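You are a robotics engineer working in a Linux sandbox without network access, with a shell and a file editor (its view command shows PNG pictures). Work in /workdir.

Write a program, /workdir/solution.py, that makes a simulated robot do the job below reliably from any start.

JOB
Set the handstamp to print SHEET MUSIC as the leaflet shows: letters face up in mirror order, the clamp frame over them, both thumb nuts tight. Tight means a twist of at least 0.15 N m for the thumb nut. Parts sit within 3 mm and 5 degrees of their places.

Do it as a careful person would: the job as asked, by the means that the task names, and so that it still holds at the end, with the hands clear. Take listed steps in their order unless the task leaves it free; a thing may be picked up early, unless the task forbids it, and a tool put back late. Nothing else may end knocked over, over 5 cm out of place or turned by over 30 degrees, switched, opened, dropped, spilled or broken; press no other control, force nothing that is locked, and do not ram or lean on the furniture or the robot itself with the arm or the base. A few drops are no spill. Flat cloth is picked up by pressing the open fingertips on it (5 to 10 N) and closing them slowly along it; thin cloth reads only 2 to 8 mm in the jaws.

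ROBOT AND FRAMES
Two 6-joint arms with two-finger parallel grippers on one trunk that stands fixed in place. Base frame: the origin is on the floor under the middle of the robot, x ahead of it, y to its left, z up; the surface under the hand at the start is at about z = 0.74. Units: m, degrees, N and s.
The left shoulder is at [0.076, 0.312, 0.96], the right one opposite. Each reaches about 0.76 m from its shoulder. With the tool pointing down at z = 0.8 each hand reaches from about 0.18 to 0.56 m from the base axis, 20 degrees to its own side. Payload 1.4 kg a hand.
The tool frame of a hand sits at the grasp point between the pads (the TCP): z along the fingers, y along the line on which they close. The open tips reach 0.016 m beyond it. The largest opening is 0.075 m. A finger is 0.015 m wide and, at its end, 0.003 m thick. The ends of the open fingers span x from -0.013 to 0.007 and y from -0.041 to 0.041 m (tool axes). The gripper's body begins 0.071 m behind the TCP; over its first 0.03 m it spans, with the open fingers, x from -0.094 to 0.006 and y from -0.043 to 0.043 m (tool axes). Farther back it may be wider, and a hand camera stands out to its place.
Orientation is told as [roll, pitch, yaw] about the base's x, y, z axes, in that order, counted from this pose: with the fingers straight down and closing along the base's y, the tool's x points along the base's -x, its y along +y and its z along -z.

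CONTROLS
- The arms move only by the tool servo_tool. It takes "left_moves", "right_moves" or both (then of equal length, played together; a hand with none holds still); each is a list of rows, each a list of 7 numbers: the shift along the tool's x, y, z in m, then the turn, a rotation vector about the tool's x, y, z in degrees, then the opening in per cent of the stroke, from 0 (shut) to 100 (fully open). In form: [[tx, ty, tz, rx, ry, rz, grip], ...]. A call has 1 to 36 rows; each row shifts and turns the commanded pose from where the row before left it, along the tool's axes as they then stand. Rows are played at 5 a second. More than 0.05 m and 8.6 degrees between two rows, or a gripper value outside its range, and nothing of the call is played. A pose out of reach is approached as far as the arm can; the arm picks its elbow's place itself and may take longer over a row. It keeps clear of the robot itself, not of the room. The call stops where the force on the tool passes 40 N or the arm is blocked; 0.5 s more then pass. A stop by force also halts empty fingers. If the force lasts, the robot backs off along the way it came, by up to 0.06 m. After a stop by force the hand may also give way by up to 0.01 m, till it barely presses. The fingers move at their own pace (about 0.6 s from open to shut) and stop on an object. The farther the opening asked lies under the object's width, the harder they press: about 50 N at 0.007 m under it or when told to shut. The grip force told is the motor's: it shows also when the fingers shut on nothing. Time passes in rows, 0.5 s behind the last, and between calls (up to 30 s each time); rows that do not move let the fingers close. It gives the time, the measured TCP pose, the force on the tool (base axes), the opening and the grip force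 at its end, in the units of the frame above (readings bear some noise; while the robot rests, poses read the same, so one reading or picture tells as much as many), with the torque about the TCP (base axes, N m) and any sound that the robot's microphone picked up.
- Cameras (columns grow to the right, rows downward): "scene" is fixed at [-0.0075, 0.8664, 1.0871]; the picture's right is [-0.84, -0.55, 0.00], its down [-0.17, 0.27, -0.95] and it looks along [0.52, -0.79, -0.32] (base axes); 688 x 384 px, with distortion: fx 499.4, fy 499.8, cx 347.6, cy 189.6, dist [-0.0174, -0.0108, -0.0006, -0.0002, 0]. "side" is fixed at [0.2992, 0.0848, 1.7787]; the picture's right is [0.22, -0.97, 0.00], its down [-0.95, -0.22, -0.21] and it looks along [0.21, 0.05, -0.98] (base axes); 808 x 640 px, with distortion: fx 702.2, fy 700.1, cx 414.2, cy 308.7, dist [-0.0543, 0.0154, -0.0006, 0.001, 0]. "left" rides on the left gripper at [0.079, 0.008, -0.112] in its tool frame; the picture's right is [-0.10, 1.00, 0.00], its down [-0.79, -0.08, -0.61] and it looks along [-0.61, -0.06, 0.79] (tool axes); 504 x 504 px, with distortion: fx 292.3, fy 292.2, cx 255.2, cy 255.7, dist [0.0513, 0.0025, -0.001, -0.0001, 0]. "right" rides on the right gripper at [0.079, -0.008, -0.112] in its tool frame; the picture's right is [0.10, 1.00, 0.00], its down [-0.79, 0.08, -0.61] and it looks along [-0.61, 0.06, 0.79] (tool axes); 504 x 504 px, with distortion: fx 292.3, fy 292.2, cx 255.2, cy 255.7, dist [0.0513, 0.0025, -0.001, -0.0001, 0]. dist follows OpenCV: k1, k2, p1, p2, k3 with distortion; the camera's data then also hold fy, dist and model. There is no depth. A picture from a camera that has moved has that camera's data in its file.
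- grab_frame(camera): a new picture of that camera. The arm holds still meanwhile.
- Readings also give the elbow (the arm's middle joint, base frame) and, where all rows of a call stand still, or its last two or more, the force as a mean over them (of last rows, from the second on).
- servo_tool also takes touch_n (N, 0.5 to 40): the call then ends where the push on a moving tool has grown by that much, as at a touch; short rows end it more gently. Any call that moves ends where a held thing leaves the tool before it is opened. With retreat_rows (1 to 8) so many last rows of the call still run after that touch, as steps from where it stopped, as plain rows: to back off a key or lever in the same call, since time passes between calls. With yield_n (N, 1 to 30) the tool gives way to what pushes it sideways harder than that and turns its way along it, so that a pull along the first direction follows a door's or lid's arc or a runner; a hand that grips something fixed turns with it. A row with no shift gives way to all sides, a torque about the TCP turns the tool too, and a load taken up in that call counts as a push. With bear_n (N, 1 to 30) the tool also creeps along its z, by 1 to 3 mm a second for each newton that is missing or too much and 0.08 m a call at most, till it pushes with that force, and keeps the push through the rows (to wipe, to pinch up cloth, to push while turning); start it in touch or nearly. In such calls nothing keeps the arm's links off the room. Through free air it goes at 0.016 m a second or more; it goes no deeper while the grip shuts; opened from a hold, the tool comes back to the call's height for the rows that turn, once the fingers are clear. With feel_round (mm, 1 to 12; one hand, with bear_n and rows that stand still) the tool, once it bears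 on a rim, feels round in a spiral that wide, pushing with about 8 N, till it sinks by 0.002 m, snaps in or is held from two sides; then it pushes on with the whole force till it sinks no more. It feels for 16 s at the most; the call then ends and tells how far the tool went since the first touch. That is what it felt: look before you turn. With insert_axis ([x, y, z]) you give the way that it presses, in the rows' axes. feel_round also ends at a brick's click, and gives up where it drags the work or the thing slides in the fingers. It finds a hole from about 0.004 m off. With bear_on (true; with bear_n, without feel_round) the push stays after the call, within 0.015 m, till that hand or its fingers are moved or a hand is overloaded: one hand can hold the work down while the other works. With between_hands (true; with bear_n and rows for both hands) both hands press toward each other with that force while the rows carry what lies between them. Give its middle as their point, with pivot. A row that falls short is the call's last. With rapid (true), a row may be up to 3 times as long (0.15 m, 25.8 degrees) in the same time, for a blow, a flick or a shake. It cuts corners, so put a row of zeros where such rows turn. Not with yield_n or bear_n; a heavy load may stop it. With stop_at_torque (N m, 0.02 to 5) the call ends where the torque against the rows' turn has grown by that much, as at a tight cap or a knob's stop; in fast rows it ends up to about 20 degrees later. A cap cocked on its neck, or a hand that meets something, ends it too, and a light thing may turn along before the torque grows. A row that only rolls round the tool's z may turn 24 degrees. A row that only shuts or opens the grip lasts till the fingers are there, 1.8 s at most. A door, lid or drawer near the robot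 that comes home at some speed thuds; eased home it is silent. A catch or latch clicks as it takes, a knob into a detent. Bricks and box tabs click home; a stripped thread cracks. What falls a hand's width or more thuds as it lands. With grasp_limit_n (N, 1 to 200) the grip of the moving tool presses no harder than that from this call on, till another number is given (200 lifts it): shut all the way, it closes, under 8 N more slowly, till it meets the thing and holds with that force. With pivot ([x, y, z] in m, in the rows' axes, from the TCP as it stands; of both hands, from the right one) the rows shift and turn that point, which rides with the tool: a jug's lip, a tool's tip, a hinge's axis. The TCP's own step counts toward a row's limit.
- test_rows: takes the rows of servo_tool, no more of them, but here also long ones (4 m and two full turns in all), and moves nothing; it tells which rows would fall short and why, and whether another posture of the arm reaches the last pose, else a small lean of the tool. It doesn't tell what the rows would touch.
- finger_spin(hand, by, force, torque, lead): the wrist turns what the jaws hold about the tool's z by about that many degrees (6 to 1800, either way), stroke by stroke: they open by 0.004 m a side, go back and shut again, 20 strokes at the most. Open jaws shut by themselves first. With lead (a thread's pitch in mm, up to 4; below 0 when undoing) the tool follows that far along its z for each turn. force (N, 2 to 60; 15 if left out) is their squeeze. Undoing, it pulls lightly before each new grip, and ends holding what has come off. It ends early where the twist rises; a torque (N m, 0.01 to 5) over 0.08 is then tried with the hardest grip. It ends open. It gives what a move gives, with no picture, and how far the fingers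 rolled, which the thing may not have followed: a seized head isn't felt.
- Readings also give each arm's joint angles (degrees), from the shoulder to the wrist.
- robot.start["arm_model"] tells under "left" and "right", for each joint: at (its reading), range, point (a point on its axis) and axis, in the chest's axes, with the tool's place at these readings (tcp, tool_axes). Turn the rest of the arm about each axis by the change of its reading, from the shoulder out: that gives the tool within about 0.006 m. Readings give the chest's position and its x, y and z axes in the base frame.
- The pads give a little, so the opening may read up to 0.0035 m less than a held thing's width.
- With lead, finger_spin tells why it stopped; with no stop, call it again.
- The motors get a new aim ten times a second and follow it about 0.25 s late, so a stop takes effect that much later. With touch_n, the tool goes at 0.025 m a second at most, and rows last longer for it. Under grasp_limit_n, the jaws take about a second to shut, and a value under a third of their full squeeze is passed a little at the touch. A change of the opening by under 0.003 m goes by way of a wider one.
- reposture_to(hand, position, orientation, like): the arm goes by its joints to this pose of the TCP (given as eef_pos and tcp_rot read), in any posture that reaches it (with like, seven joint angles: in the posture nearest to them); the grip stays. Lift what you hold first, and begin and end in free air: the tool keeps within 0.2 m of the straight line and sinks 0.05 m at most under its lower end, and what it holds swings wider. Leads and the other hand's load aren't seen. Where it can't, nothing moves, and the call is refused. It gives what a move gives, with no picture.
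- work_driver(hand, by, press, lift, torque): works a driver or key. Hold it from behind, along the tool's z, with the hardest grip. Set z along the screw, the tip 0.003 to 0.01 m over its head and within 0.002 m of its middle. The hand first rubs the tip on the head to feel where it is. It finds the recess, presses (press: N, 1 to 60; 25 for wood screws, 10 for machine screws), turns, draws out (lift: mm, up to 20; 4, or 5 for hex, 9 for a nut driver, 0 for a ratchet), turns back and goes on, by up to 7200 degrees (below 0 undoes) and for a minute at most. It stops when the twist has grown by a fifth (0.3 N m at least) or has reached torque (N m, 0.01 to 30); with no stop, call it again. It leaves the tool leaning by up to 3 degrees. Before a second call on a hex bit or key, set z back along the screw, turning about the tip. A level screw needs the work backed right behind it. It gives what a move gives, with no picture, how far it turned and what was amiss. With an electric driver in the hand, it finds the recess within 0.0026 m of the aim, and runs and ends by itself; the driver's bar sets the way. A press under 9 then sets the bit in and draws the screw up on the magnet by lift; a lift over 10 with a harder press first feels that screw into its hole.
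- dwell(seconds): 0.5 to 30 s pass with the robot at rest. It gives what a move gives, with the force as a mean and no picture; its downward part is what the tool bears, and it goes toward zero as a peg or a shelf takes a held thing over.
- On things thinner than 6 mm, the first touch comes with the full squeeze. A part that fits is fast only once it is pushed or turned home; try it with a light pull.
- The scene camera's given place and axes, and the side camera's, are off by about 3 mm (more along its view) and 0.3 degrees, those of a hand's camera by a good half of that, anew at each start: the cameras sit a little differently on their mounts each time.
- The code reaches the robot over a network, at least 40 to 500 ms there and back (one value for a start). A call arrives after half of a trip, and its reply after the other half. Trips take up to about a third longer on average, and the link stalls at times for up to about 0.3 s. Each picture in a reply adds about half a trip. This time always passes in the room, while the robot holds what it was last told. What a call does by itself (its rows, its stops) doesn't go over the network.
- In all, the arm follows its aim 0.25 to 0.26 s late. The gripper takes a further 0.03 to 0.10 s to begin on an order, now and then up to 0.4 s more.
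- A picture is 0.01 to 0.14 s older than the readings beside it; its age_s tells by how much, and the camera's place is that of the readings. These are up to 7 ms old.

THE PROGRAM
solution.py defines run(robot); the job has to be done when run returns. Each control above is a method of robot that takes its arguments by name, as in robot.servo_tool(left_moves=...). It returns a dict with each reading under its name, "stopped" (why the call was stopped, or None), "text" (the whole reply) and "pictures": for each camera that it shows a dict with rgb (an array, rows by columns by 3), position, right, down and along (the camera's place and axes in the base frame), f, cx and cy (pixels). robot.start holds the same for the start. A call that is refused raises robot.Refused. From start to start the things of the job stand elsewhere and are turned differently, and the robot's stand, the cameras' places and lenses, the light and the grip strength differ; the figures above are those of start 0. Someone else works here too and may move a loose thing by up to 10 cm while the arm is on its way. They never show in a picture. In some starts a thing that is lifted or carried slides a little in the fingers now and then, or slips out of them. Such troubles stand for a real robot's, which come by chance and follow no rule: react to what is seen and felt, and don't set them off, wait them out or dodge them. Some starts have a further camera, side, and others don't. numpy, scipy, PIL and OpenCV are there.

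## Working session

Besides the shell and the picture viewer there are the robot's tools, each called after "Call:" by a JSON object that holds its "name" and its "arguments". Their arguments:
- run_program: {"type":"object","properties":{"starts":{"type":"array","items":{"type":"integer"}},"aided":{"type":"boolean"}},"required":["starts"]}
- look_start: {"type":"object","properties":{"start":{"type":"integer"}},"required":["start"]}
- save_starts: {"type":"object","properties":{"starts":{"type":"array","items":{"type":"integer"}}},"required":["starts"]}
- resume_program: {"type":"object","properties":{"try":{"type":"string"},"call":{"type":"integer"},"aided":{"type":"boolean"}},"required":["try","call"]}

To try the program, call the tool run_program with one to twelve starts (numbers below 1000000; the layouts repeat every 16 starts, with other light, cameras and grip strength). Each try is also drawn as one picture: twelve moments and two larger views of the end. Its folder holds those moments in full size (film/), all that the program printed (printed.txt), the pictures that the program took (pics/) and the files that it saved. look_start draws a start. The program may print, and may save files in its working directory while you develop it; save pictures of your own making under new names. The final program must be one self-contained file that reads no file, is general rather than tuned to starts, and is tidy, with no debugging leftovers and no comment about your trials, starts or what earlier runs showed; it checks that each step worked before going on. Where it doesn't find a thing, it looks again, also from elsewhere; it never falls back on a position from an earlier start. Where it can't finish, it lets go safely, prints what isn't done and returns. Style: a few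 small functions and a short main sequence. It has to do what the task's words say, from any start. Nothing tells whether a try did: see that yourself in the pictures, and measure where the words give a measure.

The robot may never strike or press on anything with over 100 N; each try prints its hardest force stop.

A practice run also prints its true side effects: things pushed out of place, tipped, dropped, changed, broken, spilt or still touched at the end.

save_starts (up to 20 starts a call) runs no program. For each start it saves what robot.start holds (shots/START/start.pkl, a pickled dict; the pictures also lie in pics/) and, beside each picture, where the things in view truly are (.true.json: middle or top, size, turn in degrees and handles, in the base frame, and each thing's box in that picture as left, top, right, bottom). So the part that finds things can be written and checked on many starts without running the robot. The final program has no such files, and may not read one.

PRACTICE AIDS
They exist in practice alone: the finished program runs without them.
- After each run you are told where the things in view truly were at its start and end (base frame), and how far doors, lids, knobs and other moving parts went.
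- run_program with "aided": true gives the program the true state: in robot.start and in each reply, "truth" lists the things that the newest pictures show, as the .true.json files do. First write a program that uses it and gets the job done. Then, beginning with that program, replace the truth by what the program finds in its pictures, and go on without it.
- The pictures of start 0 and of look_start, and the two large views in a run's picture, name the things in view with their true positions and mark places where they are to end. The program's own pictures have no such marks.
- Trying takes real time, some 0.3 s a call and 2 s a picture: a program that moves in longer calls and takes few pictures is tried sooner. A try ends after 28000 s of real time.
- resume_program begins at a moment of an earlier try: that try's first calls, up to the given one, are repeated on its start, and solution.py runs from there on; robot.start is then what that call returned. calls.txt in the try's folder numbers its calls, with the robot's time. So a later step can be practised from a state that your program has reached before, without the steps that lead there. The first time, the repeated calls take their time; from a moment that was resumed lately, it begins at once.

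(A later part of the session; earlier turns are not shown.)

```bash
cd /workdir; ls w w/src runs
```

```text
runs:
002_start6
004_start0
005_start0
006_start0
007_start0
008_start1
009_start0
010_start0
011_start0

w:
Cs.pkl
Cs0.pkl
Cs2.pkl
D.pkl
V0.pkl
Vs.pkl
__pycache__
a.png
b.png
build.py
crop.py
dev.py
ed.py
edge0.py
ex.py
kin.py
lib.py
m.py
mont.py
scene0.png
scene1.png
side0.png
side1.png
side2.png
side3.png
src
summ.py
summ2.py
t1.py
t10.py
t11.py
t12.py
t13.py
t14.py
t15.py
t16.py
t17.py
t18.py
t19.py
t2.py
t20.py
t21.py
t22.py
t23.py
t24.py
t25.py
t3.py
t4.py
t5.py
t6.py
t7.py
t8.py
t9.py
vis0.py

w/src:
00_head.py
10_geometry.py
20_shapes.py
30_arm.py
40_vision.py
50_bench.py
60_plan.py
70_handling.py
```

```bash
cd /workdir; cat solution.py; cat w/dev.py
```

```text
import sys; sys.path.insert(0,'/workdir/w')
from dev import *
def run(robot):
    robot=Rob(robot); record(); D=[]
    b=load(robot,'010_start0/hover'); arm=b.arms[0]
    c=arm.joints.copy()
    def go(ds,tag):
        nonlocal c
        path=c+np.vstack([np.zeros(6),np.cumsum(ds,0)]); T=arm.forward(path); arm.play(twist(inv(T[:-1])@T[1:])); c=path[-1]
        D.append((tag,c.copy(),arm.joints,arm.read('ft_force'),arm.reading['t']))
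    s=np.array([1,-1,-1,1,1,1.])
    go([s*.8]*3,'up')
    for k in range(14): go([-s*.12],'fine-')
    for k in range(14): go([s*.12],'fine+')
    for k in range(3):
        go([-s*1.],'big-'); go([s*1.],'big+')
    for k in range(3): go([s*0]*5,'wait')
    for k in range(6):
        amp=np.linspace(.7,0,15); w=np.outer(amp*(-1)**np.arange(15),s); go(np.diff(np.vstack([np.zeros(6),w+s*.1*(-1 if k<3 else 1)]),axis=0),'dither')
    pickle.dump(D,open('D.pkl','wb'))
"""dev harness: logs every View, draws overlays"""
import pickle,time,sys,os,copy,json,glob
import lib
from lib import *
np.set_printoptions(precision=2,suppress=True,linewidth=170)
LOG=[]; CALLS=[0]
class Rob:
    def __init__(s,robot): s._r=robot; s.start=robot.start; s.Refused=robot.Refused
    def __getattr__(s,n):
        if n.startswith('_'): raise AttributeError(n)
        f=getattr(s._r,n)
        def g(**k):
            CALLS[0]+=1; return f(**k)
        return g
    def __getstate__(s): return {}
_init=View.__init__
def slim(r): return {k:v for k,v in r.items() if k not in('pictures','arm_model','text')}
def logged(s,arm,picture):
    _init(s,arm,picture); s.no=len(LOG)
    LOG.append(dict(call=CALLS[0],name=arm.name,reading=slim(arm.reading),picture=picture,stand=arm.stand.copy(),faults=arm.faults.copy(),shifts=list(arm.camera_shifts),
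        load=arm.load and (kind(arm.load.shape),arm.in_hand.copy())))
def kind(s): return [n for n in 'BOARD MOUNT REST FRAME BLOCK NUT'.split() if getattr(lib,n) is s][0]
def record(): View.__init__=logged
def dump(): pickle.dump(LOG,open('views.pkl','wb'))
class Fake:
    start={'chest position':[0,0,.96]}
def mkview(e,arm=None):
    if arm is None:
        arm=Arm(Fake,e['name']); arm.stand=e['stand']; arm.faults=e['faults']; arm.camera_shifts=e.get('shifts',[])
    arm.reading=e['reading']
    return View(arm,e['picture'])
def overlay(view,items,sc=2,col=(0,255,255)):
    im=cv2.resize(np.clip(view.rgb[:,:,::-1]*1.2,0,255).astype(np.uint8),None,fx=sc,fy=sc,interpolation=cv2.INTER_CUBIC)
    for shape,P in items:
        e=shape.edge; e=e[~shape.hides(e,(inv(P)@view.pose)[:3,3])]; u=view.project(e,P); u=u[view.sees(u)]
        for a in (u+.5)*sc-.5: im[max(0,int(round(a[1]))),max(0,int(round(a[0])))]=col
    c,_=cv2.findContours(cv2.resize(view.clear,None,fx=sc,fy=sc),cv2.RETR_LIST,cv2.CHAIN_APPROX_SIMPLE); cv2.drawContours(im,c,-1,(255,0,255),1)
    return im
def sheet(ims,nc,out='/workdir/w/a.png'):
    ims=list(ims)
    while len(ims)%nc: ims.append(ims[0]*0)
    cv2.imwrite(out,np.vstack([np.hstack(ims[i:i+nc]) for i in range(0,len(ims),nc)]))
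def label(im,t,y=16): cv2.putText(im,str(t),(4,y),0,.5,(0,0,0),3); cv2.putText(im,str(t),(4,y),0,.5,(0,255,255),1); return im
def truth(n):
    th={}
    for f in glob.glob(f'/workdir/shots/{n%16}/pics/*.true.json'):
        for t in json.load(open(f))['things']:
            if 'centre' in t: th[(t['name'],tuple(t['centre']))]=t
    m=[t for t in th.values() if t['name']=='stamp mount'][0]; o=np.array([*m['centre'][:2],.747])
    return [dict(t,at=1000*(np.array(t['centre'])-o)) for t in th.values()]
def zoom(view,items,at,mm=32,size=330):
    u=view.project(np.array([at],float))[0]; S=size/2/(mm*292/length(at-view.pose[:3,3]))
    im=cv2.warpAffine(np.clip(view.rgb[:,:,::-1]*1.15,0,255).astype(np.uint8),np.array([[S,0,size/2-S*u[0]],[0,S,size/2-S*u[1]]]),(size,size),flags=cv2.INTER_CUBIC)
    for shape,P in items:
        e=carry(P,shape.edge); e=e[view.shows(e,items)]
        for a in (view.project(e)-u)*S+size/2:
            if abs(a).max()<2000: cv2.circle(im,tuple(a.round().astype(int).tolist()),1,(255,0,0),-1)
    return im
def _shape(n): return getattr(lib,n)
Shape.__reduce__=lambda s:(_shape,(kind(s),))
BASE=[0]
def save(bench,name):
    pickle.dump((bench,BASE[0]+CALLS[0]),open(name+'.pkl','wb')); print('checkpoint',name,'call',BASE[0]+CALLS[0],'t',max(a.reading['t'] for a in bench.arms))
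def load(robot,f):
    bench,BASE[0]=pickle.load(open(glob.glob('/workdir/runs/'+f+'.pkl')[0],'rb'))
    for a in bench.arms: a.robot=robot; a.reading=slim(robot.start)
    return bench
def show(bench,n):
    T=truth(n)
    for q in bench.parts:
        t=min(T,key=lambda t:length(t['at']-q.at))
        print(' ',kind(q.shape),q.letter,t['name'][:9],(q.at-t['at']).round(1),'tilt %.0f/%d'%(angle_between(q.pose[:3,2],Z),t['tilt']))
def F(arm): return f"F{arm.read('ft_force')} M{arm.read('moment')} op {arm.opening:.1f} t {arm.reading['t']} {arm.reading['stopped']}"
def prepare(robot,n):
    b=Bench(robot); t0=time.time()
    for a in b.arms:
        b.calibrate(a); print(a.name,len(a.sightings),a.faults[:6],a.stand[:3,3]+a.faults[15:],a.reading['t'],len(LOG),round(time.time()-t0))
    b.survey(); print('survey',len(LOG),round(time.time()-t0))
    for p in list(b.parts):
        if p.shape is BLOCK and upright(p.pose) and not p.letter and p in b.parts: b.examine(p)
    print('examined',len(LOG),round(time.time()-t0)); show(b,n)
    save(b,'surveyed'); return b
def err(b,arm,goal,tag=''):
    v=check_hold(b,arm); e=twist(inv(v.bench.pose@goal)@v.held.pose)
    print(tag,'err',e,'hand',twist(inv(arm.in_hand))[3:],'sup %.2f %.2f'%(v.held.support,v.bench.support),F(arm)); return v
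```

```bash
cd /workdir/w; cat src/00_head.py src/10_geometry.py src/20_shapes.py src/30_arm.py
```

```text
"""Sets the handstamp: letter blocks into the mount, the clamp frame over them, the thumb nuts tight.

Lengths are in mm and angles in degrees; poses are 4 x 4 matrices. Unless said otherwise they are
told in the bench frame: its origin lies on the board under the middle of the mount, x runs across
the rows and away from the robot, y along the rows to the left and z up.
"""
from dataclasses import dataclass

import cv2
import numpy as np
from scipy.optimize import least_squares
from scipy.spatial.transform import Rotation

ROWS = {20: "SHEET", -20: "MUSIC"}      # x of a row of pockets: its word, which runs to the left
X, Y, Z = np.eye(3)
RANDOM = np.random.default_rng(0)


class Trouble(Exception):
    """A step that did not work."""


# ---------------------------------------------------------------------------------------- geometry

def pose(turn=(0, 0, 0), shift=(0, 0, 0)):
    """Poses from rotation vectors and shifts."""
    turn, shift = np.broadcast_arrays(np.asarray(turn, float), np.asarray(shift, float))
    result = np.zeros(turn.shape[:-1] + (4, 4))
    matrices = Rotation.from_rotvec(np.radians(turn.reshape(-1, 3))).as_matrix()
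    result[..., :3, :3] = matrices.reshape(turn.shape + (3,))
    result[..., :3, 3] = shift
    result[..., 3, 3] = 1
    return result


def turned(axis, angles):
    return pose(np.multiply.outer(angles, axis))


def shifted(shift):
    return pose(shift=shift)


def twist(poses):
    """Rotation vectors and shifts of poses, six numbers each."""
    turn = Rotation.from_matrix(poses[..., :3, :3].reshape(-1, 3, 3)).as_rotvec(degrees=True)
    return np.concatenate([turn.reshape(poses.shape[:-2] + (3,)), poses[..., :3, 3]], -1)


def nudged(start, change):
    """A pose turned about its own origin and shifted, both along the outer axes."""
    result = pose(change[..., :3]) @ start
    result[..., :3, 3] = start[..., :3, 3] + change[..., 3:]
    return result


def carry(poses, points):
    """Points, given in the frame of each pose, in the outer frame."""
    return points @ np.swapaxes(poses[..., :3, :3], -1, -2) + poses[..., None, :3, 3]


def combos(*pose_lists):
    """All products of one pose from each list."""
    result = np.eye(4)[None]
    for poses in pose_lists:
        result = (result[:, None] @ np.reshape(poses, (1, -1, 4, 4))).reshape(-1, 4, 4)
    return result


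def length(vectors):
    return np.linalg.norm(vectors, axis=-1)


def unit(vectors):
    return vectors / (length(vectors)[..., None] + 1e-9)


def angle_between(a, b):
    return np.degrees(np.arccos(np.clip((unit(a) * unit(b)).sum(-1), -1, 1)))


def grid(*axes):
    return np.stack(np.meshgrid(*axes, indexing="ij"), -1).reshape(-1, len(axes))


inv = np.linalg.inv


# ------------------------------------------------------------------------------------------ shapes

WOOD, TYPE, BRASS, BROWN, GREEN, METAL = range(6)


class Box:
    """An upright box: its colour, its size in x and y, its bottom and top, and its middle."""

    def __init__(self, colour, size, bottom, top, at=(0, 0)):
        self.colour = colour
        self.middle = np.array([*at, (bottom + top) / 2])
        self.half = np.array([*size, top - bottom]) / 2

    def excess(self, points):
        return np.abs(points - self.middle) - self.half

    def distance(self, points):
        excess = self.excess(points)
        return length(np.maximum(excess, 0)) + np.minimum(excess.max(-1), 0)

    def ticks(self, axis, step):
        count = int(np.ceil(2 * self.half[axis] / step))
        return (np.arange(count) + 0.5) * 2 / count - 1

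    def edges(self, step):
        """Rows of a point on an edge and the normals of the two faces that meet there."""
        axes = np.eye(3)
        return [(self.middle + self.half * (t * axes[k] + a + b), a, b)
                for k in range(3) for t in self.ticks(k, step)
                for a in (axes[k - 1], -axes[k - 1]) for b in (axes[k - 2], -axes[k - 2])]

    def patches(self, step):
        """Rows of a point on a face and the normal there, as long as the patch is large."""
        rows, axes = [], np.eye(3)
        for k in range(3):
            spots = grid(self.ticks(k - 1, step), self.ticks(k - 2, step))
            area = 4 * self.half[k - 1] * self.half[k - 2] / len(spots)
            rows += [(self.middle + self.half * (n + u * axes[k - 1] + v * axes[k - 2]), n * area)
                     for u, v in spots for n in (axes[k], -axes[k])]
        return rows


class Rod(Box):
    """An upright cylinder."""

    def __init__(self, colour, diameter, bottom, top, at=(0, 0)):
        super().__init__(colour, (diameter, diameter), bottom, top, at)

    def excess(self, points):
        offset = points - self.middle
        return np.stack([length(offset[..., :2]), np.abs(offset[..., 2])], -1) - self.half[1:]

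    def spokes(self, step):
        count = max(10, int(2 * np.pi * self.half[0] / step))
        return turned(Z, np.arange(count) * 360 / count)[:, :3, 0]

    def edges(self, step):
        return [(self.middle + self.half * (a + b), a, b) for a in self.spokes(step) for b in (Z, -Z)]

    def patches(self, step):
        spokes, heights, rings = self.spokes(step), self.ticks(2, step), (self.ticks(0, 2 * step) + 1) / 2
        arc = 2 * np.pi * self.half[0] / len(spokes)
        side = [(self.middle + self.half * (a + t * Z), a * arc * 2 * self.half[2] / len(heights))
                for a in spokes for t in heights]
        return side + [(self.middle + self.half * (r * a + b), b * arc * r * self.half[0] / len(rings))
                       for a in spokes for r in rings for b in (Z, -Z)]


class Shape:
    """Solids less holes, with points along the edges and coloured patches on the surface."""

    def __init__(self, solids, holes=(), step=3):
        self.solids, self.holes = solids, holes
        points, a, b = np.moveaxis([row for s in (*solids, *holes) for row in s.edges(step / 2)], 1, 0)
        filled = sum(self.distance(points + 0.1 * (i * a + j * b)) < 0 for i in (1, -1) for j in (1, -1))
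        self.edge, self.along = points[filled == 1], np.cross(a, b)[filled == 1]
        rows = [(*row, np.full(3, s.colour)) for s in solids for row in s.patches(step)]
        points, normals, colours = np.moveaxis(rows, 1, 0)
        outer = np.min([s.distance(points + 0.1 * unit(normals)) for s in solids], 0) > 0
        self.patch, self.normal, self.colour = points[outer], normals[outer], colours[outer, 0].astype(int)
        self.radius = length(self.edge).max()

    def distance(self, points):
        distance = np.min([s.distance(points) for s in self.solids], 0)
        return np.max([distance] + [-h.distance(points) for h in self.holes], 0)

    def hides(self, points, eye):
        """Whether the shape stands between each point and the eye."""
        steps = np.array([0.6, 1.5, 3, 5, 8, 12, 17, 23, 30, 38, 48])[:, None, None]
        return (self.distance(points + steps * unit(eye - points)) < -0.02).any(0)


TABLE_Z, MOUNT_Z, POCKET_Z, STUD_Z = -7, 24, 14, 42
PITCH, STUDS = 21.5, ((0, 92), (0, -92))
POCKETS = [(letter, (x, (k - 2) * PITCH)) for x, word in ROWS.items() for k, letter in enumerate(word)]

BOARD = Shape([Box(GREEN, (240, 720), TABLE_Z, 0, (30, 0))], step=24)
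SLAB = Shape([Box(BROWN, (84, 220), 0, MOUNT_Z)] + [Rod(BRASS, 6, MOUNT_Z, STUD_Z, at) for at in STUDS], step=7)
MOUNT = Shape(SLAB.solids, [Box(BROWN, (24.8, 18.8), POCKET_Z, MOUNT_Z, at) for _, at in POCKETS], step=6)
REST = Shape([Box(WOOD, (72, 100), 0, 14, (102, 0))], step=8)
FRAME = Shape([Box(METAL, (76, 124), -3, 3), Box(METAL, (28, 212), -3, 3)],
              [Box(METAL, (19.3, 106), -3, 3, (x, 0)) for x in ROWS]
              + [Rod(METAL, 7.5, -3, 3, at) for at in STUDS], step=5)
BLOCK = Shape([Box(WOOD, (24, 18), -18, -8), Box(WOOD, (18, 18), -8, 15), Box(TYPE, (17, 17), 15, 17)])
NUT = Shape([Rod(BRASS, 26, -4.75, 4.75), Rod(BRASS, 13.5, -10.25, -4.75)], [Rod(BRASS, 6, -10.25, 4.75)])


# --------------------------------------------------------------------------------------------- arm

UPPER_ARM, FOREARM, WRIST_LINK, SHOULDER_AHEAD, ELBOW_BEND = 264, 252, 73.9, 20.2, 13.77
WRIST_TO_TCP = np.array([44, 0, 166.35])
JOINT_RANGE = np.array([(-120, 120), (-88, 118), (ELBOW_BEND, 175), (-88, 88), (2, 178), (-118, 118)])
CAMERA_PLACE = {"left": pose((-28.45, -31.36, 91.76), (78.9, 7.9, -111.9)),
                "right": pose((-30.57, -27.72, 81.08), (79.0, -7.7, -111.6))}
# How far the truth may lie from the readings: joint zeros, the camera's mount, the shoulder's place.
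FAULT_SIZE = np.array([0.1, 1, 1, 3, 3, 3] + [0.15] * 3 + [0.3] * 3 + [0.7, 0.7, 3, 25, 25, 10])


class Arm:
    """One arm: its kinematics, its faults as learnt from sightings of the mount, and its moves."""

    def __init__(self, robot, name):
        self.robot, self.name, self.side = robot, name, 1 if name == "left" else -1
        self.shoulder = shifted(1000 * np.array(robot.start["chest position"]) + (60, 300 * self.side, 0))
        self.stand = self.shoulder.copy()
        self.faults, self.sightings, self.camera_shifts = np.zeros(18), [], []
        self.reading, self.grip, self.load, self.in_hand = robot.start, 75, None, None

    def forward(self, joints):
        """Tool poses in the shoulder's frame."""
        swing, lift, elbow, pitch, side, roll = np.moveaxis(joints, -1, 0)
        return (turned(Z, -self.side * swing) @ shifted(SHOULDER_AHEAD * X)
                @ turned(Y, lift) @ shifted(UPPER_ARM * Z)
                @ turned(Y, elbow - ELBOW_BEND) @ shifted(FOREARM * Z)
                @ turned(Y, pitch + ELBOW_BEND) @ shifted(WRIST_LINK * Z)
                @ turned(X, self.side * (90 - side)) @ turned(Z, -self.side * roll) @ shifted(WRIST_TO_TCP))

    def inverse(self, tools):
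        """Joint angles for tool poses in the shoulder's frame, and the reach left over."""
        x, y, z = np.moveaxis(tools[..., :3, 3] - tools[..., :3, :3] @ WRIST_TO_TCP, -1, 0)
        swing = np.arctan2(y, x)
        ahead = np.cos(swing)[..., None] * tools[..., 0, :3] + np.sin(swing)[..., None] * tools[..., 1, :3]
        aside = np.cos(swing)[..., None] * tools[..., 1, :3] - np.sin(swing)[..., None] * tools[..., 0, :3]
        slope = np.arctan2(ahead[..., 2], tools[..., 2, 2]) % (2 * np.pi)
        out = np.hypot(x, y) - SHOULDER_AHEAD - WRIST_LINK * np.sin(slope)
        up = z - WRIST_LINK * np.cos(slope)
        span = np.hypot(out, up)
        bend = np.arccos(np.clip((span ** 2 - UPPER_ARM ** 2 - FOREARM ** 2) / (2 * UPPER_ARM * FOREARM), -1, 1))
        lift = np.arctan2(out, up) - np.arctan2(FOREARM * np.sin(bend), UPPER_ARM + FOREARM * np.cos(bend))
        joints = np.stack([-self.side * swing, lift, bend, slope - lift - bend,
                           self.side * np.arcsin(np.clip(aside[..., 2], -1, 1)),
                           -self.side * np.arctan2(aside[..., 0], aside[..., 1])], -1)
        return np.degrees(joints) + (0, 0, ELBOW_BEND, -ELBOW_BEND, 90, 0), UPPER_ARM + FOREARM - span

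    def read(self, key):
        return np.array(self.reading[f"{self.name}_{key}"])

    @property
    def joints(self):
        tool = shifted(1000 * self.read("eef_pos"))
        tool[:3, :3] = Rotation.from_euler("xyz", self.read("tcp_rot"), degrees=True).as_matrix() * (-1, 1, -1)
        return self.inverse(inv(self.shoulder) @ tool)[0]

    @property
    def opening(self):
        return 1000 * float(self.read("opening"))

    @property
    def tool(self):
        return self.tool_at(self.joints)

    def tool_at(self, joints, faults=None):
        faults = self.faults if faults is None else faults
        return nudged(self.stand, faults[12:]) @ self.forward(joints + faults[:6])

    def camera(self, faults=None):
        """The camera's pose in the tool frame."""
        measured = np.median(self.camera_shifts or [np.zeros(6)], 0) + (self.faults if faults is None else faults)[6:12]
        return CAMERA_PLACE[self.name] @ pose(measured[:3], measured[3:])

    def solve(self, tools):
        """Joint readings that truly bring the tool to these poses, and the room left to the joints' ends."""
        joints, spare = self.inverse(inv(nudged(self.stand, self.faults[12:])) @ tools)
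        joints = joints - self.faults[:6]
        room = np.minimum(joints - JOINT_RANGE[:, 0], JOINT_RANGE[:, 1] - joints).min(-1)
        return joints, np.minimum(room, 2 * spare)

    def learn(self, joints, bench_in_camera, information):
        """Adds a sighting of the bench and fits the faults to all sightings."""
        play = np.diag([0.1, 0.1, 0.1, 0.7, 0.7, 0.7]) ** 2
        weight = np.linalg.cholesky(inv(inv(information + 1e-6 * np.eye(6)) + play)).T
        self.sightings.append((joints, bench_in_camera, weight))
        joints, benches, weights = map(np.array, zip(*self.sightings))

        def misfit(faults):
            errors = twist(self.tool_at(joints, faults) @ self.camera(faults) @ benches)
            errors = (weights @ errors[..., None])[..., 0]
            softened = errors / (1 + (length(errors)[:, None] / 6) ** 2) ** 0.25
            return np.concatenate([softened.ravel(), faults / FAULT_SIZE])

        self.faults = least_squares(misfit, self.faults, x_scale=FAULT_SIZE, max_nfev=12).x

    def play(self, rows, **options):
        """Plays rows of (turn, shift) with the present grip; tells why they were stopped, if so."""
        rows = [[*map(float, row[3:] / 1000), *map(float, row[:3]), float(self.grip) / 0.75] for row in rows]
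        for first in range(0, len(rows), 36):
            self.reading = self.robot.servo_tool(**{f"{self.name}_moves": rows[first:first + 36]}, **options)
            if self.reading["stopped"]:
                return self.reading["stopped"]
        return None

    def follow(self, waypoints, pace=35, **options):
        """Goes through joint readings, straight in the joints' space, by pace mm a row at most."""
        path = [self.joints]
        for goal in waypoints:
            fine = self.forward(np.linspace(path[-1], goal, 12))
            step = twist(inv(fine[:-1]) @ fine[1:])
            count = 11 * max(length(step[:, :3]).max() / 7.5, length(step[:, 3:]).max() / pace)
            path += list(np.linspace(path[-1], goal, int(count) + 2)[1:])
        tools = self.forward(np.array(path))
        return self.play(twist(inv(tools[:-1]) @ tools[1:]), **options)

    def move(self, goal, pace=20, **options):
        """Moves the tool straight to a pose."""
        start = self.tool
        change = np.concatenate([twist(goal @ inv(start))[:3], goal[:3, 3] - start[:3, 3]])
        shares = np.linspace(0, 1, int(length(change) / pace) + 2)[1:, None]
        return self.follow(self.solve(nudged(start, shares * change))[0], 45, **options)

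    def settle(self, goal, within=1.0, tries=4):
        """Corrects the tool's pose until it reads as the goal."""
        for _ in range(tries):
            error = twist(inv(goal) @ self.tool)
            if length(error[3:]) < within and length(error[:3]) < within or self.move(goal):
                break

    def open_to(self, width, **options):
        self.grip = float(np.clip(width, 0, 75))
        self.play(np.zeros((1, 6)), **options)
```

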